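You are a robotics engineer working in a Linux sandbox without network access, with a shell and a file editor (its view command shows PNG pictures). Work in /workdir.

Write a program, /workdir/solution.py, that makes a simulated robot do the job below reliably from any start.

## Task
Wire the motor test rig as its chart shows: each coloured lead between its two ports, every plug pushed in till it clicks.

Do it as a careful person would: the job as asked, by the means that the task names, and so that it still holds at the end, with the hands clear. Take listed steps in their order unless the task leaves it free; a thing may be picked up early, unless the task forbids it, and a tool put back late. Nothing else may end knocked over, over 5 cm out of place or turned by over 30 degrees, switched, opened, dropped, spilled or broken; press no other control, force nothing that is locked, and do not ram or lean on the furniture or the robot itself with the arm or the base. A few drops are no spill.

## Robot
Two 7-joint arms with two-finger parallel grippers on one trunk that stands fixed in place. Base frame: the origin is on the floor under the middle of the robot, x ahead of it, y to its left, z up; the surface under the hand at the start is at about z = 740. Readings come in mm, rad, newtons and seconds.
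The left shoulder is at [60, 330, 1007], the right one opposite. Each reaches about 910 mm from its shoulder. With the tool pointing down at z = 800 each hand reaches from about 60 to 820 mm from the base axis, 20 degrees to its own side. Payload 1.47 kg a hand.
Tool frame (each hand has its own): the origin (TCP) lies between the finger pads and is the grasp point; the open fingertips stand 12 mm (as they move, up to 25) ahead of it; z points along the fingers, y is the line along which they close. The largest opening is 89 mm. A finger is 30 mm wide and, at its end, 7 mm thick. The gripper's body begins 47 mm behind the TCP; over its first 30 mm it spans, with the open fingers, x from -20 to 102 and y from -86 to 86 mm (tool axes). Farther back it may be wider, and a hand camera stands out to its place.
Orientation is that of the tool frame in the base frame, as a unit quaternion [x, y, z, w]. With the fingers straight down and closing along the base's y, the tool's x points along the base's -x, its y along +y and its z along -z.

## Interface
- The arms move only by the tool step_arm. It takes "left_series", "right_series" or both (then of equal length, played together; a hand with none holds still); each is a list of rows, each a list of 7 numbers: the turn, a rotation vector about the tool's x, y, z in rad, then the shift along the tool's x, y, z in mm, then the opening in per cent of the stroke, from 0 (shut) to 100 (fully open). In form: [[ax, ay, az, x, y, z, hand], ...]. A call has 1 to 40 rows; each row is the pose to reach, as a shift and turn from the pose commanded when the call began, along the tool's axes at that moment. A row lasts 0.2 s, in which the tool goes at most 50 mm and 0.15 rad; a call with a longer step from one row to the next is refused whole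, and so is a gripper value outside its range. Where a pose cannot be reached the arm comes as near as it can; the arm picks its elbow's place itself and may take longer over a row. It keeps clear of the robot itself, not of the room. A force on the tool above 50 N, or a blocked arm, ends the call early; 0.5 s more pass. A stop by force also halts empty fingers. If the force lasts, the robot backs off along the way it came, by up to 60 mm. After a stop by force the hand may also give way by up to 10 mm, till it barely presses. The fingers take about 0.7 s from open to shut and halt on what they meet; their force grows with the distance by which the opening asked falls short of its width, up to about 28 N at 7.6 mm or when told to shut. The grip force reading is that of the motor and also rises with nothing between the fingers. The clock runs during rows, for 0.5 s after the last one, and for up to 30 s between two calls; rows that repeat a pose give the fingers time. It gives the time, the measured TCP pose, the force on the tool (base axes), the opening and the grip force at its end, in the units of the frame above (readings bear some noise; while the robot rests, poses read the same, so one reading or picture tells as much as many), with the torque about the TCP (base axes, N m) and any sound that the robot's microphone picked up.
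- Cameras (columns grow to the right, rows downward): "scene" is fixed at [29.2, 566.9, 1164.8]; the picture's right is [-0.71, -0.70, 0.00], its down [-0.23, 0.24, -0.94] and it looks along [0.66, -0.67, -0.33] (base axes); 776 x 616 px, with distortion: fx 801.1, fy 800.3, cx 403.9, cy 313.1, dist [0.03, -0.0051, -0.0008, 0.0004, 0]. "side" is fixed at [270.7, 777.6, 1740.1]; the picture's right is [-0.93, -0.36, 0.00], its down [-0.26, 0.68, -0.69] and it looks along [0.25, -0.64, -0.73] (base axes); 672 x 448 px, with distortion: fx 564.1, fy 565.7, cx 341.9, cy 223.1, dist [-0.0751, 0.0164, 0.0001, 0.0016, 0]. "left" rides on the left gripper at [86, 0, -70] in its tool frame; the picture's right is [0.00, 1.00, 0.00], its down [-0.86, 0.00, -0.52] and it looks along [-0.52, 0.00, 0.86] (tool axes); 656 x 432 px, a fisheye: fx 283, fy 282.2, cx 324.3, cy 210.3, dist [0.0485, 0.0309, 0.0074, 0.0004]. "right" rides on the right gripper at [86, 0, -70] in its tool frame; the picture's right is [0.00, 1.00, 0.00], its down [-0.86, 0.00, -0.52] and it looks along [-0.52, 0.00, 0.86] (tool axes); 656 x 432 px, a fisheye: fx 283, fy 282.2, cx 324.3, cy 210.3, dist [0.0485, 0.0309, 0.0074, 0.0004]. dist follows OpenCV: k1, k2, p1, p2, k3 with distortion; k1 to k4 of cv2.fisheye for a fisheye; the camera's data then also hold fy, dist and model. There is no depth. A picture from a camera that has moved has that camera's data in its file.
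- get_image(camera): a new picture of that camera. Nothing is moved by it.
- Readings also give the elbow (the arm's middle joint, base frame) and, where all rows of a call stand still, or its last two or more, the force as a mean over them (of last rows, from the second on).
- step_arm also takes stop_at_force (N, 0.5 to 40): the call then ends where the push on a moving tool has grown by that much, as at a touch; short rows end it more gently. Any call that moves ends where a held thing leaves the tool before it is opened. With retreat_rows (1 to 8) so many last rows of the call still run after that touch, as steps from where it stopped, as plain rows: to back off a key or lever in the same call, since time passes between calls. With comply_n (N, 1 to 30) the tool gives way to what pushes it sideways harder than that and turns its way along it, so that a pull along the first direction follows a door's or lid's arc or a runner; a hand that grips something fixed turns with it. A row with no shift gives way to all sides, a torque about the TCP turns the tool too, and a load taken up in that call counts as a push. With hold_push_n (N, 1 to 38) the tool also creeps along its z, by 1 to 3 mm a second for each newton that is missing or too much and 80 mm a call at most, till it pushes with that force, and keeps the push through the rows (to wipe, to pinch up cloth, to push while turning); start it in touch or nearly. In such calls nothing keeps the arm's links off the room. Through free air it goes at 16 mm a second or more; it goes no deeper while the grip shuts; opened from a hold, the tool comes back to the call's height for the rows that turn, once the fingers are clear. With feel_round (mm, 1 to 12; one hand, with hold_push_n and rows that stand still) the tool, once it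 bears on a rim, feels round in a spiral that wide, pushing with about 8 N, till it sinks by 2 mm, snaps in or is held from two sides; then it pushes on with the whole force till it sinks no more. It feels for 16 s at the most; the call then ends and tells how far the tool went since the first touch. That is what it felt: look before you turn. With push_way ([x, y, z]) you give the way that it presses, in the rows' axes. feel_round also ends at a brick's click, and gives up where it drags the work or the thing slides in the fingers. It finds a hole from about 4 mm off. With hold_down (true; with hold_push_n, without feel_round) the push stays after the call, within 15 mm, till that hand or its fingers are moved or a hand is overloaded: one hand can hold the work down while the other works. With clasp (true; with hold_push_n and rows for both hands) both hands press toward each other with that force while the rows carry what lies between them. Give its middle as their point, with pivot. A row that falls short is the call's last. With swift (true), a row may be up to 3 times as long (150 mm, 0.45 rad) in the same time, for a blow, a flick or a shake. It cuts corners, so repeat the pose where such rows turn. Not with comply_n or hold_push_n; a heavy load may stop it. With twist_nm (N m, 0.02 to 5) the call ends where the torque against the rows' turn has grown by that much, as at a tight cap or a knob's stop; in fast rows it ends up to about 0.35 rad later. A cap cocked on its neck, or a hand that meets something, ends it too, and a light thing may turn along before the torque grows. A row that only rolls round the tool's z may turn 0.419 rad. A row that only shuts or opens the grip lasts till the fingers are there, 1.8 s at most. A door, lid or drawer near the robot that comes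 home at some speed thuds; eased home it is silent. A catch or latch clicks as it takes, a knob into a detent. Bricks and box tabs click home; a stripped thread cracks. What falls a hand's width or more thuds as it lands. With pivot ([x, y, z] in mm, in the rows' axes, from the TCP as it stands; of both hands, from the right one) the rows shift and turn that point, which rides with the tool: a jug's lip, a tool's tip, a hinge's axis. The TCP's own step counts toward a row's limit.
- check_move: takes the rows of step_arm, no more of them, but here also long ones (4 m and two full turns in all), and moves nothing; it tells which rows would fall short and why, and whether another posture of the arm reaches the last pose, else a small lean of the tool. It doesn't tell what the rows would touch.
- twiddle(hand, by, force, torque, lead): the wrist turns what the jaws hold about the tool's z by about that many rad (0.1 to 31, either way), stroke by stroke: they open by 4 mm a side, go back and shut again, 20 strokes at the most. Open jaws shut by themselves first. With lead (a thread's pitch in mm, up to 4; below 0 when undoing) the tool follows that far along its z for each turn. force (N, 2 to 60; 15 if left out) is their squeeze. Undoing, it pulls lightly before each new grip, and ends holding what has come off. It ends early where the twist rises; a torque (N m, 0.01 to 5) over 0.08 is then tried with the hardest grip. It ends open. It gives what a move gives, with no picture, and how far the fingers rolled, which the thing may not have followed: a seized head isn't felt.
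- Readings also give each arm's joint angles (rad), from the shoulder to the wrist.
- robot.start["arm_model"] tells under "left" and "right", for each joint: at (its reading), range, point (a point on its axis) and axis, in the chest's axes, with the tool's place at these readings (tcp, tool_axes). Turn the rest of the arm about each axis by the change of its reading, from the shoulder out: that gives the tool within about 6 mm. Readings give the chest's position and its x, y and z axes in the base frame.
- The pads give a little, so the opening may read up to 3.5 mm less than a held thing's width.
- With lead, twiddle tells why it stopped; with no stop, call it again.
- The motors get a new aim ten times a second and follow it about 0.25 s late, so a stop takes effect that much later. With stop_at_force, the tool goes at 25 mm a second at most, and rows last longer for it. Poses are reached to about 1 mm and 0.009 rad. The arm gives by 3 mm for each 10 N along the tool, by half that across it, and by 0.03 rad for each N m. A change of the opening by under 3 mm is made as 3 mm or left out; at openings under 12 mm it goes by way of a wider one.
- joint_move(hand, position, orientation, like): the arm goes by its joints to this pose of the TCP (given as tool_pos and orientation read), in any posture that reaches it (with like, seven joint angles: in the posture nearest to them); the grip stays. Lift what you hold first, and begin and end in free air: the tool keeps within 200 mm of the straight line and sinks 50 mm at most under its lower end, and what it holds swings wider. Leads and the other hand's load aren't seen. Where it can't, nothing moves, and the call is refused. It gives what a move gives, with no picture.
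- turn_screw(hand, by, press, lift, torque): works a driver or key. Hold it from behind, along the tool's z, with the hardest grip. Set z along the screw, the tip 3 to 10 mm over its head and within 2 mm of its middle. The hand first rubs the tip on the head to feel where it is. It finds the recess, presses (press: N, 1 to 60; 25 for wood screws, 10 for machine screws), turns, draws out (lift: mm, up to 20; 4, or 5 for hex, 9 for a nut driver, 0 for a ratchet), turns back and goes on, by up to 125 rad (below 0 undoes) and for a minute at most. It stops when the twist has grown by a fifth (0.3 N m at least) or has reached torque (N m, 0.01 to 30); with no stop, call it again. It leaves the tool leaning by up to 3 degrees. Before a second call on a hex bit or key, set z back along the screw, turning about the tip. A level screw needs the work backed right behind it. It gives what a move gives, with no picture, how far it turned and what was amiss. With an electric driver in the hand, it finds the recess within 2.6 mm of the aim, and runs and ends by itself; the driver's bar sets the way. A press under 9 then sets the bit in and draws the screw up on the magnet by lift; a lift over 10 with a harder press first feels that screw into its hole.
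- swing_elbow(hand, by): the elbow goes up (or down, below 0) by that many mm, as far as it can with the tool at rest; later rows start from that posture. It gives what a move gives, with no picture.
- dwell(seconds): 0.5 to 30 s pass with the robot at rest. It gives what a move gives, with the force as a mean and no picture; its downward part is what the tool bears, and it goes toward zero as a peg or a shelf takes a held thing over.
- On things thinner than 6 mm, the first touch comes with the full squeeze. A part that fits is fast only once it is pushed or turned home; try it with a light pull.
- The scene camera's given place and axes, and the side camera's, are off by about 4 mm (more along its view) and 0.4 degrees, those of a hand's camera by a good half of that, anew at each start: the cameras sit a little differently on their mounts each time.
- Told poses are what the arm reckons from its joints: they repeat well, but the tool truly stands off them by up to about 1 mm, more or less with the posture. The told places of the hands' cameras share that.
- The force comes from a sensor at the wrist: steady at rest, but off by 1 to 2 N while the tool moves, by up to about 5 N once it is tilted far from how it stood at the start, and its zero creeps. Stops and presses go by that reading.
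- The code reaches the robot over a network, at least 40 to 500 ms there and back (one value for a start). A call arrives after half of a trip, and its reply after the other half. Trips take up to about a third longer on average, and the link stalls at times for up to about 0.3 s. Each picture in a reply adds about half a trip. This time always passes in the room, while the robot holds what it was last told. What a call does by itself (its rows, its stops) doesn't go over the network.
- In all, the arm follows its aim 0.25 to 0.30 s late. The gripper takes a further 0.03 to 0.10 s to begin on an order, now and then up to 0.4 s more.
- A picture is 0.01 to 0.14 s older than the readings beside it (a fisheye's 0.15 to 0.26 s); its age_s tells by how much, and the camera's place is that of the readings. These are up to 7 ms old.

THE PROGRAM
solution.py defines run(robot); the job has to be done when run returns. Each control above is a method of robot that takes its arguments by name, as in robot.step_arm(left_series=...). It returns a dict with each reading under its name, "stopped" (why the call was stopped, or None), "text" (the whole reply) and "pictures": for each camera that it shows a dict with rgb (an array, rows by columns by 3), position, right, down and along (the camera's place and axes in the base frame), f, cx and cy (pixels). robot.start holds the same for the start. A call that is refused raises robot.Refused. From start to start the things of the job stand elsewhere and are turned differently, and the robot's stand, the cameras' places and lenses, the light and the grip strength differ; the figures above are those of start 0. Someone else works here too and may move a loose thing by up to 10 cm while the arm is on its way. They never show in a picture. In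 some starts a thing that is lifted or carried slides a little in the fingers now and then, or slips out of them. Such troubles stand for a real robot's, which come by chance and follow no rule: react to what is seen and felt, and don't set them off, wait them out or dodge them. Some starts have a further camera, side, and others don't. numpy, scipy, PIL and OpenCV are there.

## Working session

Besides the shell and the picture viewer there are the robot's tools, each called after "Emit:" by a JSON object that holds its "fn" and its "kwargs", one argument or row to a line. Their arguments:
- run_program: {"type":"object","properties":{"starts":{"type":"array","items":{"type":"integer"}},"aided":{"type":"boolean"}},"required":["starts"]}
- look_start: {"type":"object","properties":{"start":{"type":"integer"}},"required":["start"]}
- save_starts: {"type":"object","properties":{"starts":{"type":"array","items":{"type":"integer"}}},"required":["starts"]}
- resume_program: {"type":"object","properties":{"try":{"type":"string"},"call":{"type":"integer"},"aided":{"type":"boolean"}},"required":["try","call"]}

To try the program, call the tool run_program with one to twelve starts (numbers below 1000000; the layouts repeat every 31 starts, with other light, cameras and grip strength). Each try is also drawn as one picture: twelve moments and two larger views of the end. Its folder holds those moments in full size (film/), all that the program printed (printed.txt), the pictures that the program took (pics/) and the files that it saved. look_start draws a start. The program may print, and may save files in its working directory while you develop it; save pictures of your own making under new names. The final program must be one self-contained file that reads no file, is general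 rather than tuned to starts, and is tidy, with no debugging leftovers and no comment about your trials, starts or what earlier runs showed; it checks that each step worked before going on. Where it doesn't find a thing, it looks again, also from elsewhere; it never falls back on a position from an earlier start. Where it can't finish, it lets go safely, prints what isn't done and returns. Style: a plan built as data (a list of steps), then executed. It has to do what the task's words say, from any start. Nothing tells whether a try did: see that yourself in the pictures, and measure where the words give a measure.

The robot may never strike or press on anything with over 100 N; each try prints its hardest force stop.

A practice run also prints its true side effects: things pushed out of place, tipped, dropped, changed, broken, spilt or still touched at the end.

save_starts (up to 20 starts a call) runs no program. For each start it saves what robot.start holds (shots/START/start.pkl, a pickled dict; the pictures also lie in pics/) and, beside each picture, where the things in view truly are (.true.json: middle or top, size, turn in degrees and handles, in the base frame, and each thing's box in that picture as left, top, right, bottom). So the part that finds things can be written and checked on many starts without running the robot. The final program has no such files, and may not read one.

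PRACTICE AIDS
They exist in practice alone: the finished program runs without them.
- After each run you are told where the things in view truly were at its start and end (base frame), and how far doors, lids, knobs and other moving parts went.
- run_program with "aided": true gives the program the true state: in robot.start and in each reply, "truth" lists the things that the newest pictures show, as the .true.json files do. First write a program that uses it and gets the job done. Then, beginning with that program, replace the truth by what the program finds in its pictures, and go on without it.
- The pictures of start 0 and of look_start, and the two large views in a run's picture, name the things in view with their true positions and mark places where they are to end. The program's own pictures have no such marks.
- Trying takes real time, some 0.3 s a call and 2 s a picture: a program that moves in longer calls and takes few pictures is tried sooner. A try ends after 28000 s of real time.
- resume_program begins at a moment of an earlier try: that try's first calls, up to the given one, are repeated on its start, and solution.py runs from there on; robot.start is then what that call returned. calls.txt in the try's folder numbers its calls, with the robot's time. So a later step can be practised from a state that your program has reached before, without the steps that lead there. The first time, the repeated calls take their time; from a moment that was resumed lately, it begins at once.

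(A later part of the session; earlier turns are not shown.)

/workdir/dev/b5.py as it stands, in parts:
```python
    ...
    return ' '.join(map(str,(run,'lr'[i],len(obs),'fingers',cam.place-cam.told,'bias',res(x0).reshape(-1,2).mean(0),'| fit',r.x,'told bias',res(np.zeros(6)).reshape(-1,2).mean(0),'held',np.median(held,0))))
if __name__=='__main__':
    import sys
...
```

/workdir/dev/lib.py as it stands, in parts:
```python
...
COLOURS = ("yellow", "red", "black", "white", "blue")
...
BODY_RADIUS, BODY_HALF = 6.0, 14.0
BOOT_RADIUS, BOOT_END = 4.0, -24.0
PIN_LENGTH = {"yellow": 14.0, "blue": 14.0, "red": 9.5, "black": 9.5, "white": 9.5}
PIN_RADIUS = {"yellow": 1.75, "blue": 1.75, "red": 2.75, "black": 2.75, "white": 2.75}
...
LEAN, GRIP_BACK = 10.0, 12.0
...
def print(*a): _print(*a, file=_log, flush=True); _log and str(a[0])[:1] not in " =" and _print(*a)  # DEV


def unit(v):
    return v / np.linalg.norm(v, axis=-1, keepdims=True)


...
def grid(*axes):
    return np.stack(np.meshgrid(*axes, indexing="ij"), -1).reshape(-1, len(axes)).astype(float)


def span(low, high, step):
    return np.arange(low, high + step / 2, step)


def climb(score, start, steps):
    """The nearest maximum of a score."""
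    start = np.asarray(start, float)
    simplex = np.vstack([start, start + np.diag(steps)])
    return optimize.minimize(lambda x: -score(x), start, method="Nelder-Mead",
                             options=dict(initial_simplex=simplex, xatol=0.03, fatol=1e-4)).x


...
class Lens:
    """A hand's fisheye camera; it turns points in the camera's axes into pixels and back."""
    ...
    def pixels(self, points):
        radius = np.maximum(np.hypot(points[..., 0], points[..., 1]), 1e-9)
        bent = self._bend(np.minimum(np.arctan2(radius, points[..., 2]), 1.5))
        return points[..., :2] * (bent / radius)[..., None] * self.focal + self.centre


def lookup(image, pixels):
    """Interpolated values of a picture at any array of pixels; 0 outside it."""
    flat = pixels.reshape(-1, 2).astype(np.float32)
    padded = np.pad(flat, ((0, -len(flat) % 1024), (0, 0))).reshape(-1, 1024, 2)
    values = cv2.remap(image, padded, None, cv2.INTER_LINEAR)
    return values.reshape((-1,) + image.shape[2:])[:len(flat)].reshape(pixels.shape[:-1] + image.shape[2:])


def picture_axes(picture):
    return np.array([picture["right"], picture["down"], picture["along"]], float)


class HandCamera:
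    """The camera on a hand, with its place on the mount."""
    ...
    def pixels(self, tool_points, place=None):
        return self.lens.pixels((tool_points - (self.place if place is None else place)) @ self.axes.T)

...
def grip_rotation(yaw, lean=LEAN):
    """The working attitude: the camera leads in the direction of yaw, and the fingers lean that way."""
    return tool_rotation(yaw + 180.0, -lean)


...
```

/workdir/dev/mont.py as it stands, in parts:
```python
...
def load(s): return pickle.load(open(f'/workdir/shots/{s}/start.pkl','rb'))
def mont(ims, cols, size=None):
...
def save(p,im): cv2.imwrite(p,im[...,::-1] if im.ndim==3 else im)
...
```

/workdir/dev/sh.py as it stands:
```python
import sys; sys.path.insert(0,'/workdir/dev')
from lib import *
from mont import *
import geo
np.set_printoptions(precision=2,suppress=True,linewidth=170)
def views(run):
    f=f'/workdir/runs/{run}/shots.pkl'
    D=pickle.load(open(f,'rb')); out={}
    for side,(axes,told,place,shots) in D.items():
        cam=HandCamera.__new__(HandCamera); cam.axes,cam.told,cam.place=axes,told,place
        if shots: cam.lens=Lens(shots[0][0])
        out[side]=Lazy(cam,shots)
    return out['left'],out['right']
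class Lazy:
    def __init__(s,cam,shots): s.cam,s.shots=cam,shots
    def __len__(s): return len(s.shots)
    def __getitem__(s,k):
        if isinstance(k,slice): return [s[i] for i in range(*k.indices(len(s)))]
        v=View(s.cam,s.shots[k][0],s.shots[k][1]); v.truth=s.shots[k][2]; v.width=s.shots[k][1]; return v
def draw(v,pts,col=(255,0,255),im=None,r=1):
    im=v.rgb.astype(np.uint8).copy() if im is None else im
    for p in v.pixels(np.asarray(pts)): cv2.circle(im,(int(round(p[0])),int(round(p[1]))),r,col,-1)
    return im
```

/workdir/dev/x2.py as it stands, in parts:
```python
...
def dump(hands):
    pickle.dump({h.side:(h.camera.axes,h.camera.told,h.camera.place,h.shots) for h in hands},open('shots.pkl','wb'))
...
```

```bash
cd /workdir; f=runs/025_start21/log.txt; sed -n '552,600p;616,657p;683,705p' $f | sed 's/the force on the tool changed.*/TOUCH/; s/ q\[.*gap[0-9]*//' | cut -c1-130; sed -n 1,20p dev/v.py
```

```text
  next white plug at (585, -5, 746), yaw 134 m0.75 r30 r39 port 5 
    t722 r [593.  -13.3 849.7] y134 w88.3 F[-0.2  1.1 -0.1]  
    t724 r [593.2 -13.5 829.7] y134 w12.5 F[-0.2  1.  -0.1]  
    t726 r [593.9 -14.1 782. ] y134 w12.5 F[0.1 1.1 0. ]  
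    t727 r [593.1 -14.  782.3] y134 w24.3 F[-0.1  1.   0.2]  
    t730 r [593.4 -13.8 767.6] y134 w24.3 F[0.  0.8 0.5]  TOUCH
    t731 r [593.5 -13.7 767.6] y134 w12.5 F[0.2 1.1 0.5]  
    t733 r [598.8 -19.6 838. ] y134 w12.0 F[0.1 1.2 0.2]  
    t738 r [647.3 -51.  837.8] y-0 w12.0 F[-0.3  0.9  0.6]  
    t740 r [664.  -51.8 799.7] y-0 w12.0 F[-0.2  0.8  0.2]  
    t743 r [671.8 -51.3 799.2] y-0 w12.0 F[-0.3  1.  -0.3]  TOUCH
    t744 r [671.9 -51.  799.4] y0 w12.0 F[-6.   0.4  0.8]  
    t745 r [672.  -51.  799.5] y-0 w12.0 F[-11.7  -0.4   2. ]  
    t746 r [671.8 -51.  799.2] y0 w12.0 F[-13.8  -0.1   0.3]  
    t747 r [672.2 -50.4 799.4] y-0 w12.0 F[-19.   -0.3   1.4]  
  enter None touch -0.4 sank 0.4
    t749 r [672.2 -50.2 799.2] y0 w12.0 F[-3.8  0.5  0.8]  
    t750 r [664.2 -52.  800. ] y0 w12.0 F[-0.1  0.5 -0.2]  
    t752 r [672.  -50.9 799.2] y0 w12.0 F[-0.7  1.1 -0.1]  TOUCH
    t767 r [686.5 -53.2 804.3] y0 w12.0 F[-1.4  0.6 -0.1]  it sank and bears again, or is held from two sides; the commanded pose 
    t768 r [686.4 -52.6 803.1] y0 w12.0 F[-5.2  0.5 -0.3]  
    t769 r [686.1 -52.6 802.9] y0 w12.0 F[-11.4   0.1   1.6]  
    t770 r [686.1 -52.6 802.8] y-0 w12.0 F[-16.   -0.8   2. ]  
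  enter 4.0 touch -0.2 sank 14.1
    t771 r [686.3 -52.5 802.9] y0 w12.0 F[-21.8  -1.7   1.9]  
    t772 r [686.1 -52.5 802.7] y0 w12.0 F[-24.6   0.    0.5]  
    t773 r [686.1 -52.5 802.8] y0 w12.0 F[-30.9  -1.1   1.4]  
    t774 r [686.1 -52.5 802.7] y0 w12.0 F[-32.4   0.2   0. ]  
    t775 r [686.2 -52.5 802.8] y0 w12.0 F[-39.4  -1.1   2.5]  
    t777 r [686.1 -52.6 802.8] y-0 w12.0 F[-3.7  0.7  1.5]  
    t779 r [686.  -52.9 802.6] y-0 w17.9 F[-0.6  0.8  0.1]  
    t780 r [686.  -52.6 802.8] y-0 w17.9 F[-0.5  1.3  0.6]  TOUCH
    t782 r [651.8 -52.3 793.9] y-0 w17.9 F[0.  1.  0.1]  
    t783 r [652.2 -52.5 794.1] y-0 w0.0 F[-0.2  0.9  0.1]  
    t784 r [652.2 -52.5 794.1] y-0 w17.9 F[-0.2  1.1  0.2]  
    t785 r [647.9 -52.1 793.7] y-0 w17.9 F[-0.2  1.1  0.4]  
    t786 r [647.9 -52.  793.7] y-0 w0.0 F[-0.1  1.1  0.4]  
    t788 r [647.9 -52.  793.7] y-0 w17.9 F[-0.1  1.2  0.4]  
    t789 r [647.9 -52.  793.7] y-0 w20.8 F[0.  1.1 0.5]  
    t790 r [644.3 -52.3 849.6] y-0 w20.8 F[ 0.   1.  -0.3]  
    t791 r [643.8 -52.3 857.7] y-0 w88.8 F[0.  1.  0.4]  
    t792 r [616.8 -51.2 850.6] y-0 w88.8 F[-0.4  1.6  0.1]  
  port 5 white plug at (685, -49, 778), yaw 28 m0.31 gap 9.1 side -2.5
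    t795 r [598.5 -31.4 850. ] y-0 w88.8 F[0.2 1.2 0.1]  
  port 5 white plug at (682, -46, 778), yaw 31 m0.36 gap 11.6 side -5.1
  see ['white plug at (683, -50, 746), yaw 31 m0.76 r30'] unseen 0
Trying again: the white plug did not stay in the supply AUX port
    t796 r [605.3 -57.4 849.9] y-0 w88.8 F[0.4 1.3 0.6]  
  see ['white plug at (683, -49, 746), yaw 28 m0.70 r30', 'white plug at (738, -329, 746), yaw -159 m0.29 r7'] unseen 0
  next white plug at (634, -51, 746), yaw 33 m0.72 r30 r45 port 5 
    t820 r [624.2 -57.9 849.3] y33 w88.8 F[-0.2  1.   0.1]  
    t822 r [624.7 -57.4 829.9] y33 w12.8 F[-0.2  1.1  0. ]  
    t823 r [624.4 -58.  782.5] y33 w12.8 F[-0.3  0.8  0. ]  
    t824 r [624.4 -58.1 782.7] y33 w23.7 F[-0.2  0.9  0. ]  
    t827 r [624.8 -57.2 768. ] y33 w23.7 F[-0.1  0.9  0.5]  TOUCH
    t828 r [624.7 -57.2 767.9] y33 w12.5 F[-0.2  0.8  0.2]  
    t830 r [616.8 -61.  837.4] y33 w12.5 F[ 0.   1.  -0.6]  
    t832 r [646.6 -50.8 837.7] y0 w12.5 F[-0.6  1.5 -0.2]  
    t835 r [663.5 -51.5 799.2] y0 w12.5 F[-0.6  0.9  0. ]  
    t838 r [676.  -51.5 799.9] y0 w12.5 F[0.1 0.8 0.2]  TOUCH
    t839 r [676.3 -51.1 800.2] y-0 w12.5 F[-6.   0.   2.6]  
    t840 r [677.6 -51.6 801.6] y-0 w12.5 F[-6.5  0.4  2.1]  
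    t841 r [677.9 -51.8 801.6] y-0 w12.5 F[-11.5   0.3   2. ]  
    t842 r [678.1 -51.6 801.5] y0 w12.5 F[-13.8   0.1   0.5]  
    t843 r [678.1 -51.6 801.4] y0 w12.5 F[-19.5  -0.9   2.5]  
  enter None touch 3.8 sank 2.1
    t844 r [678.4 -51.6 801.4] y-0 w12.5 F[-24.5  -1.5   2.1]  
    t845 r [679.7 -51.9 801.6] y0 w12.5 F[-23.    1.   -0.3]  
    t846 r [682.  -51.5 801.7] y-0 w12.5 F[-24.5   0.5   0.2]  
    t848 r [683.7 -51.6 801.6] y-0 w12.5 F[-26.5   0.9   0.5]  
    t849 r [685.  -51.3 801.9] y-0 w12.5 F[-26.8   0.5  -0.2]  
    t850 r [686.2 -51.8 801.9] y-0 w12.5 F[-31.4  -0.2   1.8]  
    t851 r [686.2 -51.8 801.9] y0 w12.5 F[-36.    0.1   1.9]  
    t852 r [686.1 -51.8 801.9] y-0 w12.5 F[-4.2  0.2  1.5]  
    t854 r [686.  -51.9 801.8] y-0 w17.9 F[-0.6  0.5  0.3]  
    t855 r [686.  -51.9 802. ] y-0 w17.9 F[-0.8  0.6  0.4]  TOUCH
    t857 r [652.5 -51.5 793.8] y-0 w17.9 F[0.  1.  0.1]  
    t858 r [652.5 -51.4 793.6] y-0 w12.0 F[-0.1  1.3  0.1]  
    t859 r [652.5 -51.4 793.6] y-0 w17.9 F[-0.1  1.1  0.1]  
    t860 r [647.7 -51.9 793.4] y-0 w17.9 F[-0.4  1.1  0.1]  
    t862 r [647.7 -51.9 793.4] y-0 w0.0 F[-0.3  1.2  0.1]  
    t863 r [647.7 -51.8 793.4] y-0 w17.9 F[-0.4  1.   0.2]  
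    t864 r [647.7 -51.8 793.4] y-0 w20.8 F[-0.3  0.9  0.2]  
    t865 r [643.9 -52.6 849.6] y-0 w20.8 F[-0.3  1.  -0.3]  
    t866 r [644.3 -51.8 857.8] y-0 w88.8 F[-0.1  1.1  0.4]  
    t867 r [617.9 -51.1 850. ] y-0 w88.8 F[0.  1.1 0.4]  
  port 5 white plug at (678, -43, 778), yaw 23 m0.32 gap 15.7 side -8.1
    t869 r [597.9 -31.2 850.1] y0 w88.8 F[-0.1  0.8 -0.2]  
  port 5 white plug at (675, -40, 778), yaw 25 m0.36 gap 18.3 side -11.0
  see ['white plug at (675, -43, 746), yaw 25 m0.76 r30'] unseen 0
Trying again: the white plug did not stay in the supply AUX port
Trying again: the white plug did not click into the supply AUX port
    t902 r [617.8 -51.6 850.1] y-0 w88.8 F[0.  1.2 0.2]  
  port 5 white plug at (685, -56, 778), yaw 11 m0.73 gap 8.6 side 4.0
    t904 r [673.5 -52.  850.1] y-0 w88.8 F[-0.2  0.6  0.3]  
    t906 r [673.2 -51.8 837.9] y-0 w25.6 F[-0.6  1.  -0.1]  
    t908 r [673.4 -52.  799.5] y-0 w25.6 F[0.2 1.1 0.3]  
    t909 r [673.3 -52.  799.6] y-0 w17.6 F[0.1 0.9 0.3]  
    t912 r [685.9 -51.8 799.8] y-0 w17.6 F[-0.3  0.8  0.2]  TOUCH
    t914 r [648.8 -52.  792. ] y-0 w17.6 F[0.1 0.6 0. ]  
    t915 r [648.7 -52.  791.8] y-0 w0.0 F[0.1 0.7 0.2]  
    t916 r [648.8 -52.  791.8] y-0 w17.9 F[0.2 0.7 0.3]  
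    t917 r [643.9 -51.5 791.7] y-0 w17.9 F[0.2 0.5 0.5]  
    t919 r [644.  -51.4 791.8] y-0 w0.0 F[0.1 0.4 0.4]  
    t920 r [644.  -51.4 791.8] y-0 w17.9 F[0.1 0.5 0.4]  
    t921 r [644.  -51.4 791.8] y-0 w20.8 F[0.1 0.6 0.4]  
    t922 r [640.8 -51.9 849.6] y-0 w20.8 F[-0.6  1.   0. ]  
    t924 r [640.9 -51.9 858. ] y-0 w88.8 F[0.1 0.9 0.2]  
    t925 r [618.  -51.2 850.4] y-0 w88.8 F[-0.4  1.   0.4]  
  port 5 white plug at (679, -51, 778), yaw 26 m0.33 gap 14.8 side -0.8
    t926 r [598.1 -31.4 850. ] y-0 w88.8 F[0.1 1.1 0.2]  
  port 5 white plug at (677, -48, 778), yaw 29 m0.38 gap 17.2 side -3.9
  see ['white plug at (677, -52, 746), yaw 28 m0.78 r30'] unseen 0
Trying again: the white plug did not stay in the supply AUX port
# v.py RUN side k1 k2 ... : crops of shots with the truth of a colour
from sh import *
run=sys.argv[1]; L,R=views(run); ims=[]
col=sys.argv[2]
for a in sys.argv[3:]:
    S=L if a[0]=='l' else R
    k=int(a[1:]); pic_,w,T=S.shots[k]
    im=pic_['rgb'][20:380,108:548].copy()
    cv2.putText(im,a,(5,20),0,0.6,(255,255,0),1); ims.append(im)
    if isinstance(T,dict): T=T['things']
    print(a,w,[(t['centre'],t['yaw']+90,t['tilt']) for t in T or [] if t['name']==col+' plug'])
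save('/workdir/view/s.png',mont(ims,3))
```

```bash
cd /workdir/dev; python v.py 025_start21 yellow l14 l15 l18 l19 l21 l24 && cp ../view/s.png ../view/s1.png; python v.py 025_start21 white r39 r40 r41 r45 r46 r47
```

```text
l14 88.8 [([693.0, 205.0, 778.0], 0.0, 90), ([609.0, 68.0, 747.0], -20.0, 86)]
l15 88.8 [([693.0, 205.0, 778.0], 0.0, 90), ([492.0, 144.0, 747.0], -26.0, 85)]
l18 88.8 [([693.0, 206.0, 778.0], -1.0, 90), ([530.0, 232.0, 747.0], -41.0, 84)]
l19 88.8 [([693.0, 205.0, 778.0], 0.0, 90), ([582.0, 193.0, 747.0], -15.0, 85)]
l21 88.8 [([693.0, 205.0, 778.0], 0.0, 90), ([573.0, 200.0, 748.0], -8.0, 83)]
l24 88.8 [([693.0, 205.0, 778.0], 0.0, 90), ([452.0, 234.0, 746.0], 114.0, 90)]
r39 88.3 [([583.0, -8.0, 749.0], 128.0, 76), ([690.0, -256.0, 779.0], 181.0, 87)]
r40 12.5 [([587.0, -7.0, 749.0], 127.0, 79), ([690.0, -256.0, 779.0], 181.0, 87)]
r41 12.0 [([657.0, -51.0, 813.0], -1.0, 83), ([690.0, -256.0, 779.0], 181.0, 88)]
r45 88.8 [([630.0, -53.0, 750.0], 40.0, 71), ([690.0, -256.0, 778.0], 181.0, 89)]
r46 12.5 [([631.0, -54.0, 750.0], 40.0, 71), ([690.0, -256.0, 778.0], 181.0, 89)]
r47 12.5 [([654.0, -51.0, 820.0], 8.0, 71), ([690.0, -256.0, 778.0], 181.0, 89)]
```

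View /workdir/view/s1.png

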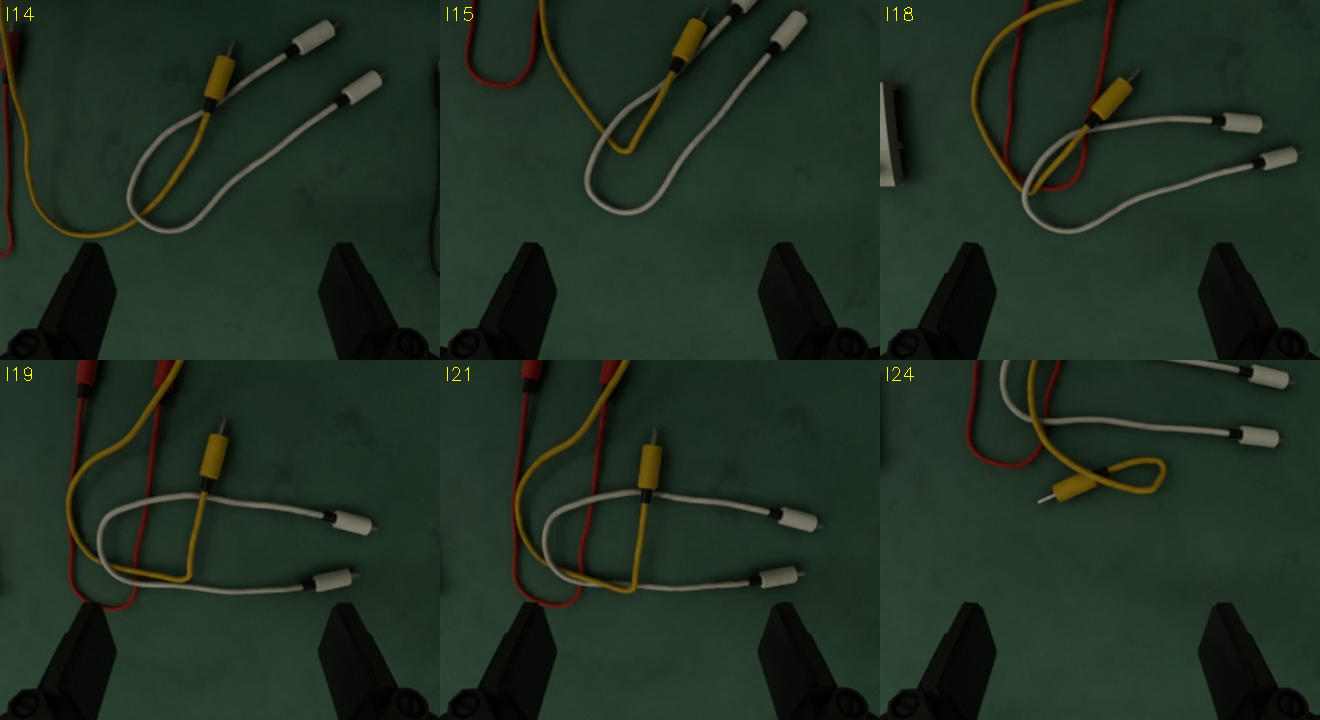

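View /workdir/view/s.png

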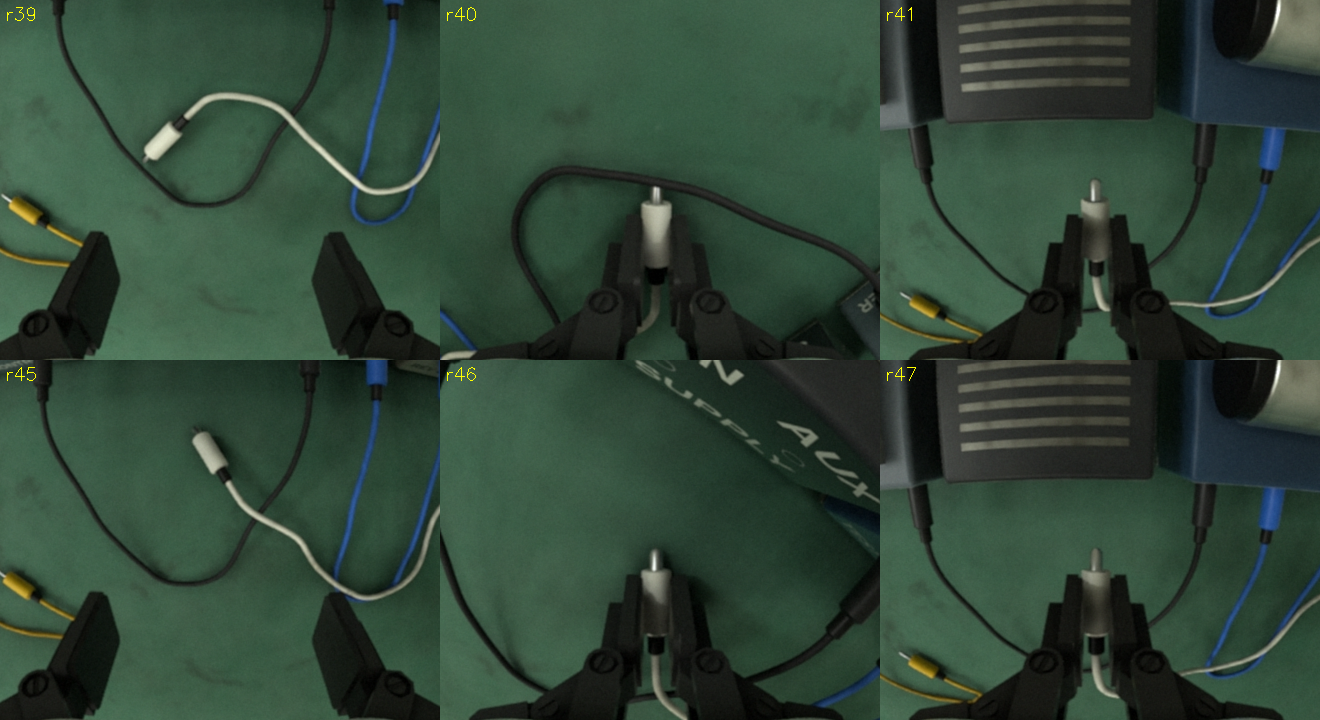

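```bash
cd /workdir/dev; cat b11.py sh.py; python - <<'EOF'
import pickle
d=pickle.load(open('/workdir/runs/025_start21/shots.pkl','rb'))
T=d['right'][3][47][2]
print(type(T)); print([t for t in (T['things'] if isinstance(T,dict) else T) if t['name']=='white plug'])
EOF
ls /workdir/runs
```

```text
from sh import *
import sys
for run in sys.argv[1:]:
  for i,S in enumerate(views(run)):
    prev=None;out=[]
    for k in range(len(S)):
        pic,w,T=S.shots[k]
        if w>20 or T is None: continue
        tool_axes=picture_axes(pic).T@S.cam.axes; tool_pos=pic['position']-tool_axes@S.cam.told
        T=T['things'] if isinstance(T,dict) else T
        t=min([t for t in T if t['name'].endswith('plug')],key=lambda t:np.linalg.norm(t['centre']-tool_pos))
        P=np.r_[tool_axes.T@(np.array(t['centre'])-tool_pos),t['tilt'],wrap(t['yaw']+90-np.degrees(np.arctan2(tool_axes[1,0],tool_axes[0,0])))]
        if tool_pos[2]<780: prev=P
        elif prev is not None:
            d=P-prev
            if abs(d[[0,2]]).max()>2.2 or abs(d[3:]).max()>2.5: out.append((k,t['name'][:3],d.round(1).tolist()))
    print(run,'lr'[i],out)
import sys; sys.path.insert(0,'/workdir/dev')
from lib import *
from mont import *
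import geo
np.set_printoptions(precision=2,suppress=True,linewidth=170)
def views(run):
    f=f'/workdir/runs/{run}/shots.pkl'
    D=pickle.load(open(f,'rb')); out={}
    for side,(axes,told,place,shots) in D.items():
        cam=HandCamera.__new__(HandCamera); cam.axes,cam.told,cam.place=axes,told,place
        if shots: cam.lens=Lens(shots[0][0])
        out[side]=Lazy(cam,shots)
    return out['left'],out['right']
class Lazy:
    def __init__(s,cam,shots): s.cam,s.shots=cam,shots
    def __len__(s): return len(s.shots)
    def __getitem__(s,k):
        if isinstance(k,slice): return [s[i] for i in range(*k.indices(len(s)))]
        v=View(s.cam,s.shots[k][0],s.shots[k][1]); v.truth=s.shots[k][2]; v.width=s.shots[k][1]; return v
def draw(v,pts,col=(255,0,255),im=None,r=1):
    im=v.rgb.astype(np.uint8).copy() if im is None else im
    for p in v.pixels(np.asarray(pts)): cv2.circle(im,(int(round(p[0])),int(round(p[1]))),r,col,-1)
    return im
<class 'list'>
[{'name': 'white plug', 'centre': [654.0, -51.0, 820.0], 'size': [12.0, 12.0, 48.0], 'yaw': -82.0, 'tilt': 71, 'foot_top_z': [805.0, 835.0]}, {'name': 'white plug', 'centre': [690.0, -256.0, 778.0], 'size': [12.0, 12.0, 48.0], 'yaw': 91.0, 'tilt': 89, 'foot_top_z': [770.0, 787.0]}]
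003_start0
004_start0
005_start0
006_start0
006_start11
006_start21
007_start0
008_start0
008_start11
008_start2
009_start14
009_start17
009_start19
009_start2
009_start21
009_start25
009_start27
009_start9
010_start21
011_start19
012_start21
013_start21
014_start19
015_start21
016_start19
017_start19
017_start2
017_start21
017_start9
018_start21
019_start21
020_start21
021_start21
022_start21
023_start19
023_start2
023_start21
023_start9
024_start21
024_start23
025_start21
025_start24
```

```bash
cd /workdir/dev; cat > d1.py <<'EOF'
# collect in-hand shots (lifted) with truth
from sh import *
import glob,os
out=[]
for d in sorted(glob.glob('/workdir/runs/*')):
  run=os.path.basename(d)
  if run<'008' or not os.path.exists(d+'/shots.pkl'): continue
  for i,S in enumerate(views(run)):
    for k in range(len(S)):
        pic,w,T=S.shots[k]
        if w>20 or w<10 or T is None: continue
        tool_axes=picture_axes(pic).T@S.cam.axes; tool_pos=pic['position']-tool_axes@S.cam.told
        if tool_pos[2]<800: continue
        T=T['things'] if isinstance(T,dict) else T
        t=min([t for t in T if t['name'].endswith('plug')],key=lambda t:np.linalg.norm(t['centre']-tool_pos))
        if np.linalg.norm(t['centre']-tool_pos)>40: continue
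        out.append(dict(run=run,side=i,k=k,pic=pic,w=w,cam=(S.cam.axes,S.cam.told,S.cam.place),t=t,rel=np.array(t['centre'])-tool_pos))
pickle.dump(out,open('inhand.pkl','wb'))
print(len(out)); tilts=np.array([o['t']['tilt'] for o in out]); print(np.unique(tilts,return_counts=True))
for o in out:
    if o['t']['tilt']<87: print(o['run'],'lr'[o['side']],o['k'],o['t']['name'],o['t']['tilt'],o['rel'].round(0))
ims=[]
sel=[o for o in out if o['t']['tilt']<84][:12]+[o for o in out if 'black' in o['t']['name']][::4][:12]+out[::17][:8]
for o in sel:
    im=cv2.resize(o['pic']['rgb'][170:330,285:365],None,fx=2,fy=2,interpolation=cv2.INTER_CUBIC); im=np.clip(im*(200/np.percentile(o['pic']['rgb'],99)),0,255).astype(np.uint8)
    cv2.putText(im,str(o['t']['tilt']),(5,20),0,0.6,(255,255,0),1); ims.append(im)
save('/workdir/view/s.png',mont(ims,8))
EOF
python d1.py
```

```text
270
(array([65, 67, 69, 71, 72, 81, 83, 84, 85, 86, 87, 88, 89, 90, 91, 92, 94]), array([  1,   1,   1,   1,   1,   1,   2,   1,   2,   8,   5,   9,  11, 197,  26,   2,   1]))
008_start0 r 42 white plug 85 [  9.   2. -20.]
008_start11 r 29 white plug 85 [ 11.   2. -19.]
009_start14 r 12 black plug 86 [  6.   1. -21.]
009_start17 l 22 red plug 86 [  1.  -3. -19.]
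009_start19 r 28 white plug 84 [  3.  -1. -20.]
009_start21 r 28 white plug 81 [  3.  -0. -20.]
009_start21 r 35 white plug 86 [  2.  -1. -21.]
009_start25 l 21 red plug 86 [ 11.  -1. -20.]
017_start21 r 206 black plug 86 [ 11.  -1. -21.]
023_start21 r 24 white plug 86 [  7.   0. -20.]
024_start21 l 11 yellow plug 86 [  7.   0. -20.]
024_start21 r 27 white plug 83 [  7.  -0. -20.]
025_start21 l 13 yellow plug 86 [  7.   1. -21.]
025_start21 r 41 white plug 83 [  8.  -0. -25.]
025_start21 r 47 white plug 71 [  6.  -0. -18.]
025_start21 r 52 white plug 69 [  6.  -1. -17.]
025_start21 r 59 white plug 67 [  6.   0. -17.]
025_start21 r 69 white plug 72 [  7.  -0. -18.]
025_start21 r 78 white plug 65 [  6.  -1. -17.]
```

View /workdir/view/s.png

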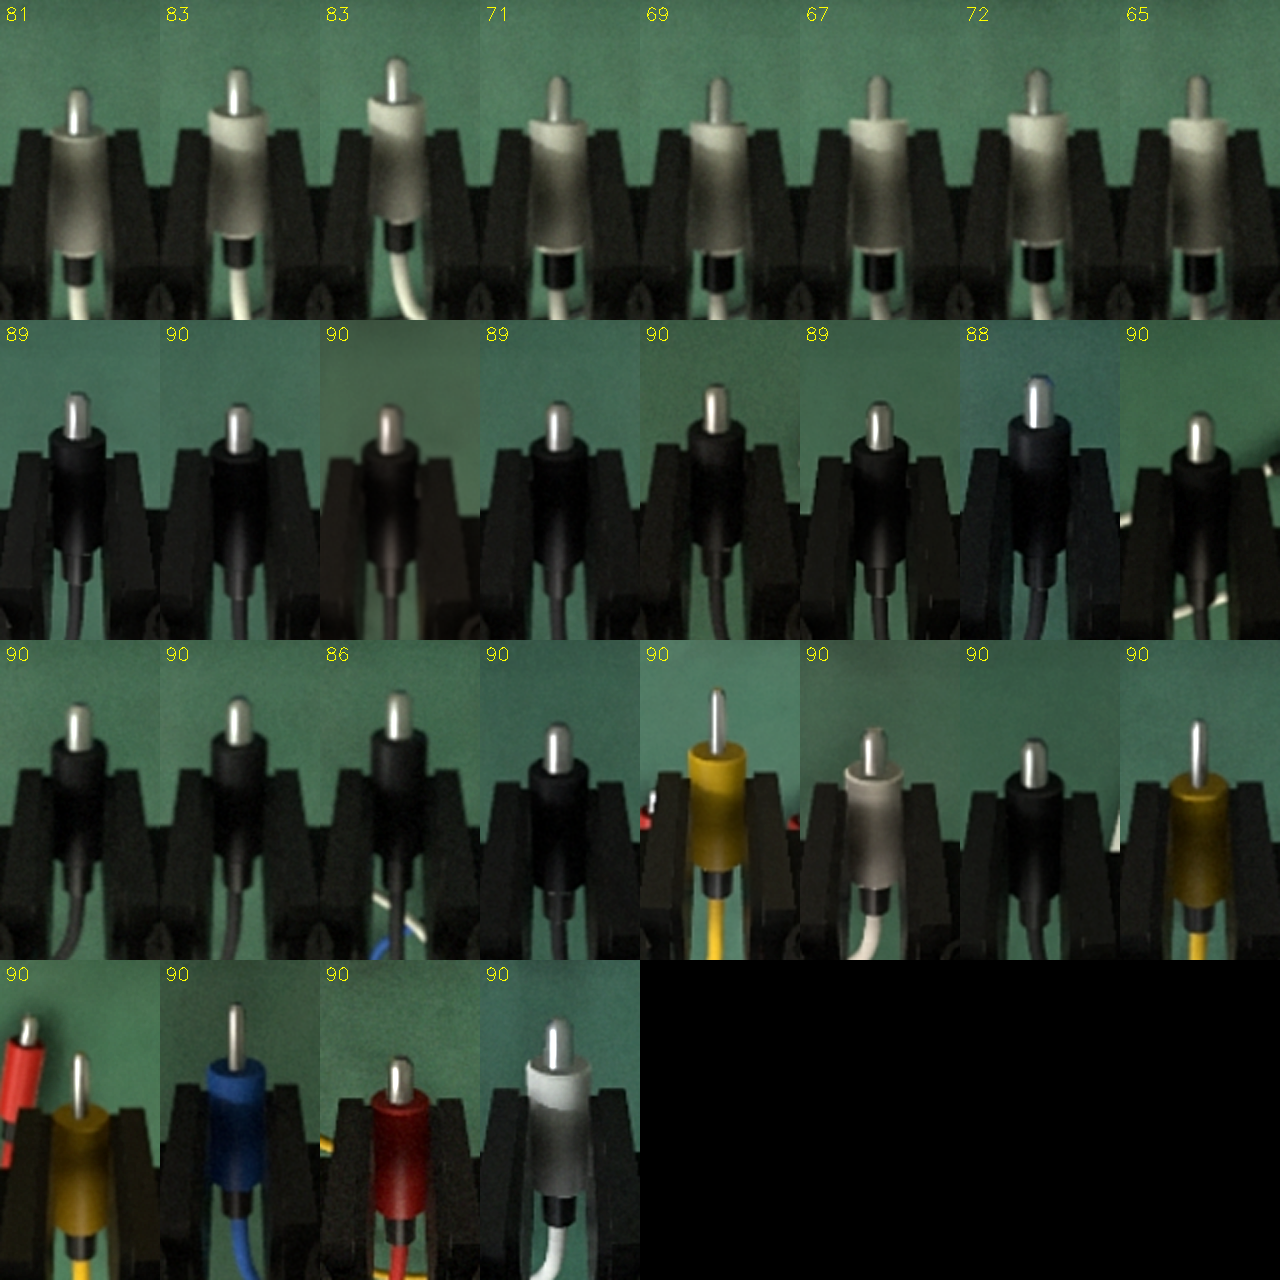

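```bash
cd /workdir/dev; cat > d2.py <<'EOF'
from sh import *
import sys,time
D=pickle.load(open('inhand.pkl','rb'))
def plug_edges(colour):
    """Points on a plug's edges as seen from above and ahead, and the way across each edge."""
    r, tip = PIN_RADIUS[colour], BODY_HALF + PIN_LENGTH[colour]
    edges=[]
    def sides(first,last,radius,n):
        for s in np.linspace(first,last,n):
            for k in (1,-1): edges.append(((s,k*radius,0),(0,k,0)))
    def rim(s,radius,angles):
        for a in np.radians(angles):
            c,sn=np.cos(a),np.sin(a)
            edges.append(((s,radius*sn,radius*c),(-0.8*c*1,0.5*sn,0.6*c*1)))
    sides(BODY_HALF+5,tip-r,r,3); sides(10,13,BODY_RADIUS,2); sides(-23,-20,BOOT_RADIUS,2)
    rim(BODY_HALF,BODY_RADIUS,(-60,-40,-20,0,20,40,60,120,135,225,240))
    rim(BODY_HALF,r,(-40,0,40))
    rim(-BODY_HALF,BODY_RADIUS,(-60,-50,-40,-20,0,20,40,50,60))
    rim(BOOT_END,BOOT_RADIUS,(-55,-40,0,40,55))
    for a in np.radians((-45,-20,0,20,45)):
        n=np.array([0.85*np.cos(a),np.sin(a),-0.52*np.cos(a)])
        edges.append((np.array([tip-r,0,0])+r*n,n))
    return np.array([e[0] for e in edges],float),unit(np.array([e[1] for e in edges],float))
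def fit(o,show=False,prior=0.0,cap=0.6,d=0.45):
    cam=HandCamera.__new__(HandCamera); cam.axes,cam.told,cam.place=o['cam']; cam.lens=Lens(o['pic'])
    pic=o['pic']; colour=o['t']['name'].split()[0]
    axes=picture_axes(pic); ta=axes.T@cam.axes
    F=np.log(cv2.GaussianBlur(pic['rgb'].astype(np.float32),(0,0),0.6)+12.0)
    P,N=plug_edges(colour)
    level=grip_rotation(0.0).inv().as_matrix()
    def pts(p,Q):
        c,s=np.cos(np.radians(p[...,3:4])),np.sin(np.radians(p[...,3:4]))
        W=np.stack([Q[:,0]*c-Q[:,2]*s,Q[:,1]+0*c,Q[:,0]*s+Q[:,2]*c],-1)+p[...,None,:3]+(GRIP_BACK,0,-21.5)
        return cam.pixels(W@level.T)
    def score(p):
        con=np.linalg.norm(lookup(F,pts(p,P+d*N))-lookup(F,pts(p,P-d*N)),axis=-1)
        return np.tanh(con/cap).mean(-1)
    G=grid(span(-14,8,1),(-0.6,0,0.6),span(-7,7,1),span(-30,15,3))
    sc=score(G); 
    best=max((climb(score,G[k],(0.5,0.3,0.5,2)) for k in np.argsort(-sc)[:3]),key=score)
    if show:
        im=cv2.resize(pic['rgb'][170:330,285:365],None,fx=4,fy=4,interpolation=cv2.INTER_CUBIC); im=np.clip(im*(200/np.percentile(pic['rgb'],99)),0,255).astype(np.uint8)
        for q in (pts(best,P)-(285,170)+0.5)*4-0.5: cv2.circle(im,(int(round(q[0])),int(round(q[1]))),1,(255,0,255),-1)
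        return im
    return best,score(best)
if __name__=='__main__':
    R=[]
    for o in D[::2]+[o for o in D if o['t']['tilt']<84]:
        t=time.time(); p,s=fit(o); colour=o['t']['name'].split()[0]
        ta=picture_axes(o['pic']).T@o['cam'][0]; rel=grip_rotation(0.0).apply(ta.T@o['rel'])
        tr=rel-(GRIP_BACK+(2.25 if PIN_LENGTH[colour]>10 else 0),0,-21.5)
        R.append((COLOURS.index(colour),*p,s,*tr,o['t']['tilt']-90))
    R=np.array(R); print(time.time()-t)
    for c in range(5):
        r=R[R[:,0]==c]; e=np.c_[r[:,1]-r[:,6],r[:,2],r[:,3]-r[:,8],r[:,4]-r[:,9]]
        print(COLOURS[c],len(r),'med',np.median(e,0),'sd',e.std(0),'max',abs(e-np.median(e,0)).max(0),'score',r[:,5].min().round(2),np.median(r[:,5]).round(2))
    print(R[-8:])
    save('/workdir/view/s.png',mont([fit(o,True) for o in [o for o in D if o['t']['tilt']<84][2:4]+D[::45]],4))
EOF
python d2.py
```

```text
0.2025434970855713
yellow 23 med [-0.69  0.07 -6.29 -2.24] sd [2.21 0.14 1.18 1.82] max [3.92 0.4  3.04 5.6 ] score 0.72 0.79
red 23 med [ 0.39 -0.11 -6.45 -1.42] sd [2.44 0.17 1.3  1.9 ] max [5.45 0.46 3.52 4.35] score 0.73 0.76
black 29 med [-0.51  0.03 -5.64  0.34] sd [1.66 0.15 1.86 2.78] max [3.69 0.36 4.45 7.09] score 0.66 0.73
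white 39 med [ 0.62  0.02 -4.48 -0.52] sd [1.78 0.2  2.08 4.23] max [ 5.02  0.44  5.06 19.78] score 0.51 0.6
blue 29 med [-0.46  0.11 -5.9  -1.83] sd [1.4  0.14 1.1  1.66] max [2.55 0.29 3.33 5.39] score 0.67 0.75
[[  3.    -7.83  -0.31  -0.65  -5.28   0.61  -9.53  -0.26   1.33  -9.  ]
 [  3.    -3.86  -0.09  -2.85  -8.42   0.58  -5.43  -0.27   1.36  -7.  ]
 [  3.    -2.59   0.07  -7.09  -6.94   0.57  -3.86  -0.46  -3.33  -7.  ]
 [  3.    -3.95  -0.15   2.99 -14.16   0.58  -6.2   -0.41   3.9  -19.  ]
 [  3.    -4.88   0.05   4.75  -1.74   0.56  -6.4   -0.62   4.17 -21.  ]
 [  3.    -4.98  -0.21  -0.05 -23.39   0.59  -6.17   0.04   4.58 -23.  ]
 [  3.    -5.68  -0.19  -3.8  -21.6    0.55  -5.19  -0.19   3.19 -18.  ]
 [  3.    -4.63  -0.22   0.58 -24.68   0.59  -6.13  -1.13   4.9  -25.  ]]
```

View /workdir/view/s.png

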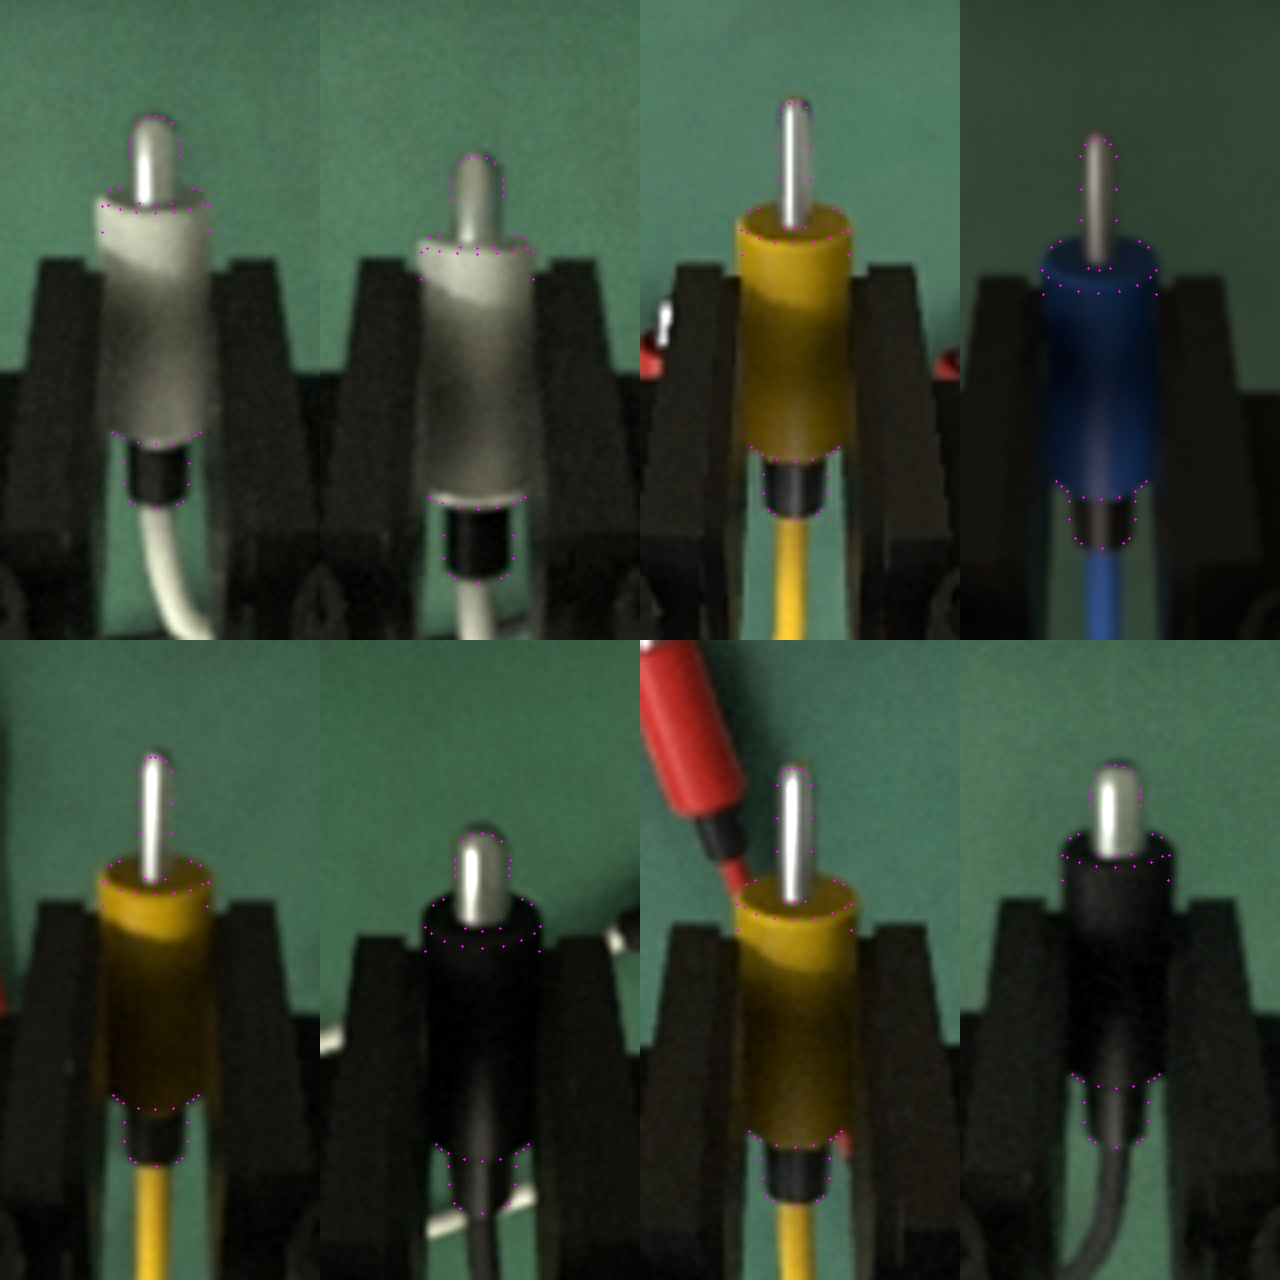

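```bash
cd /workdir/dev; python b11.py $(ls ../runs | grep -E "^(009|017|023|024|025)") | grep -v "\[\]"; cat > d3.py <<'EOF'
from sh import *
import sys,time
from d2 import D,plug_edges
def fit(o,zb=-6.0,cap=0.6,d=0.45,show=False):
    cam=HandCamera.__new__(HandCamera); cam.axes,cam.told,cam.place=o['cam']; cam.lens=Lens(o['pic'])
    pic=o['pic']; colour=o['t']['name'].split()[0]
    F=np.log(cv2.GaussianBlur(pic['rgb'].astype(np.float32),(0,0),0.6)+12.0)
    P,N=plug_edges(colour)
    level=grip_rotation(0.0).inv().as_matrix()
    def pts(p,Q):
        c,s=np.cos(np.radians(p[...,2:3])),np.sin(np.radians(p[...,2:3]))
        W=np.stack([Q[:,0]*c-Q[:,2]*s+p[...,0:1],Q[:,1]+p[...,1:2],Q[:,0]*s+Q[:,2]*c+14*abs(s)+6*(c-1)],-1)+(GRIP_BACK,0,-21.5+zb)
        return cam.pixels(W@level.T)
    def score(p):
        con=np.linalg.norm(lookup(F,pts(p,P+d*N))-lookup(F,pts(p,P-d*N)),axis=-1)
        return np.tanh(con/cap).mean(-1)
    G=grid(span(-14,8,0.5),span(-0.6,0.6,0.3),span(-30,10,1))
    sc=score(G); 
    return G[sc.argmax()],sc.max()
for zb in (-6,-5,-4):
    R=[]
    for o in D[::2]+[o for o in D if o['t']['tilt']<84]:
        t=time.time(); p,s=fit(o,zb); colour=o['t']['name'].split()[0]
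        ta=picture_axes(o['pic']).T@o['cam'][0]; rel=grip_rotation(0.0).apply(ta.T@o['rel'])
        tr=rel-(GRIP_BACK+(2.25 if PIN_LENGTH[colour]>10 else 0),0,-21.5)
        R.append((COLOURS.index(colour),*p,s,*tr,o['t']['tilt']-90))
    R=np.array(R); print(zb,time.time()-t)
    for c in range(5):
        r=R[R[:,0]==c]; e=np.c_[r[:,1]-r[:,5],r[:,3]-r[:,8]]
        print(COLOURS[c],len(r),'med',np.median(e,0),'sd',e.std(0),'min',e.min(0),'max',e.max(0),'score',r[:,4].min().round(2),np.median(r[:,4]).round(2),'z',np.median(r[:,7]).round(1))
    print(R[-8:])
EOF
python d3.py
```

```text
009_start14 l [(22, 'red', [-0.3, -1.4, 0.7, 4.0, -0.7])]
017_start19 l [(38, 'red', [-2.4, -0.2, -1.0, 0.0, 0.2])]
017_start21 r [(206, 'bla', [-1.0, -0.3, -1.0, -4.0, -0.2])]
023_start19 l [(29, 'red', [-2.2, -0.2, -0.8, 0.0, 0.2])]
024_start23 r [(7, 'bla', [-1.8, -0.4, -0.7, 0.0, 359.1]), (11, 'bla', [-0.4, 1.9, -0.4, 0.0, -359.0]), (15, 'blu', [0.3, -0.1, 0.0, 0.0, -359.5]), (19, 'blu', [-1.5, -0.9, 0.5, 0.0, 359.2])]
025_start21 r [(33, 'whi', [-0.9, 1.4, -0.4, 0.0, 359.6]), (41, 'whi', [-2.3, 1.0, 5.4, 4.0, 6.4])]
-6 0.09076714515686035
yellow 23 med [-0.26 -1.  ] sd [1.94 1.21] min [-4.63 -2.  ] max [1.77 2.  ] score 0.71 0.77 z 0.3
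red 23 med [-0.29  0.  ] sd [2.24 1.1 ] min [-5.1 -3. ] max [2.19 1.  ] score 0.71 0.75 z 0.2
black 29 med [-0.19  0.  ] sd [1.72 1.21] min [-4.09 -2.  ] max [1.69 3.  ] score 0.66 0.72 z 0.2
white 39 med [-0.48 -1.  ] sd [1.9  3.65] min [-5.1 -3. ] max [ 2.86 13.  ] score 0.51 0.59 z 0.5
blue 29 med [-0.95 -2.  ] sd [1.44 0.81] min [-2.99 -2.  ] max [1.17 1.  ] score 0.66 0.74 z 0.0
[[  3.   -10.    -0.3   -9.     0.56  -9.53  -0.26   1.33  -9.  ]
 [  3.    -4.5    0.    -9.     0.56  -5.43  -0.27   1.36  -7.  ]
 [  3.    -1.     0.    -5.     0.55  -3.86  -0.46  -3.33  -7.  ]
 [  3.   -10.5   -0.3   -8.     0.57  -6.2   -0.41   3.9  -19.  ]
 [  3.   -11.5    0.3   -8.     0.51  -6.4   -0.62   4.17 -21.  ]
 [  3.    -5.5   -0.3  -24.     0.59  -6.17   0.04   4.58 -23.  ]
 [  3.    -4.5   -0.3  -18.     0.53  -5.19  -0.19   3.19 -18.  ]
 [  3.    -5.5   -0.3  -25.     0.57  -6.13  -1.13   4.9  -25.  ]]
-5 0.08758544921875
yellow 23 med [0.24 0.  ] sd [2.   1.32] min [-4.63 -2.  ] max [2.27 3.  ] score 0.71 0.76 z 0.3
red 23 med [0.71 0.  ] sd [2.25 1.08] min [-4.6 -2. ] max [2.69 2.  ] score 0.71 0.75 z 0.2
black 29 med [0.36 1.  ] sd [1.71 1.3 ] min [-3.59 -2.  ] max [2.19 4.  ] score 0.65 0.72 z 0.2
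white 39 med [ 0.38 -1.  ] sd [1.88 3.77] min [-4.6 -2. ] max [ 3.36 14.  ] score 0.5 0.59 z 0.5
blue 29 med [-0.25 -1.  ] sd [1.46 1.07] min [-2.49 -2.  ] max [1.63 3.  ] score 0.65 0.74 z 0.0
[[  3.    -9.5   -0.3   -8.     0.58  -9.53  -0.26   1.33  -9.  ]
 [  3.    -4.     0.    -8.     0.57  -5.43  -0.27   1.36  -7.  ]
 [  3.    -0.5    0.    -4.     0.55  -3.86  -0.46  -3.33  -7.  ]
 [  3.   -10.    -0.3   -7.     0.57  -6.2   -0.41   3.9  -19.  ]
 [  3.   -11.     0.3   -7.     0.51  -6.4   -0.62   4.17 -21.  ]
 [  3.    -5.    -0.3  -23.     0.59  -6.17   0.04   4.58 -23.  ]
 [  3.    -4.    -0.3  -16.     0.53  -5.19  -0.19   3.19 -18.  ]
 [  3.    -5.    -0.3  -24.     0.58  -6.13  -1.13   4.9  -25.  ]]
-4 0.08780026435852051
yellow 23 med [0.74 0.  ] sd [2.05 1.46] min [-4.13 -1.  ] max [2.77 4.  ] score 0.71 0.76 z 0.3
red 23 med [1.71 2.  ] sd [2.29 1.53] min [-4.1 -1. ] max [3.23 4.  ] score 0.71 0.74 z 0.2
black 29 med [0.86 2.  ] sd [1.74 1.  ] min [-2.59 -1.  ] max [3.19 4.  ] score 0.64 0.71 z 0.2
white 39 med [0.96 0.  ] sd [1.67 3.19] min [-3.3 -1. ] max [ 3.86 13.  ] score 0.5 0.59 z 0.5
blue 29 med [0.25 0.  ] sd [1.51 0.93] min [-1.99 -1.  ] max [2.17 3.  ] score 0.65 0.73 z 0.0
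[[  3.    -9.    -0.3   -7.     0.59  -9.53  -0.26   1.33  -9.  ]
 [  3.    -3.5    0.    -7.     0.57  -5.43  -0.27   1.36  -7.  ]
 [  3.     0.     0.    -4.     0.54  -3.86  -0.46  -3.33  -7.  ]
 [  3.    -9.5   -0.3   -6.     0.57  -6.2   -0.41   3.9  -19.  ]
 [  3.    -6.    -0.3  -20.     0.53  -6.4   -0.62   4.17 -21.  ]
 [  3.    -4.5   -0.3  -21.     0.58  -6.17   0.04   4.58 -23.  ]
 [  3.    -4.    -0.3  -18.     0.53  -5.19  -0.19   3.19 -18.  ]
 [  3.    -4.5   -0.3  -23.     0.58  -6.13  -1.13   4.9  -25.  ]]
```

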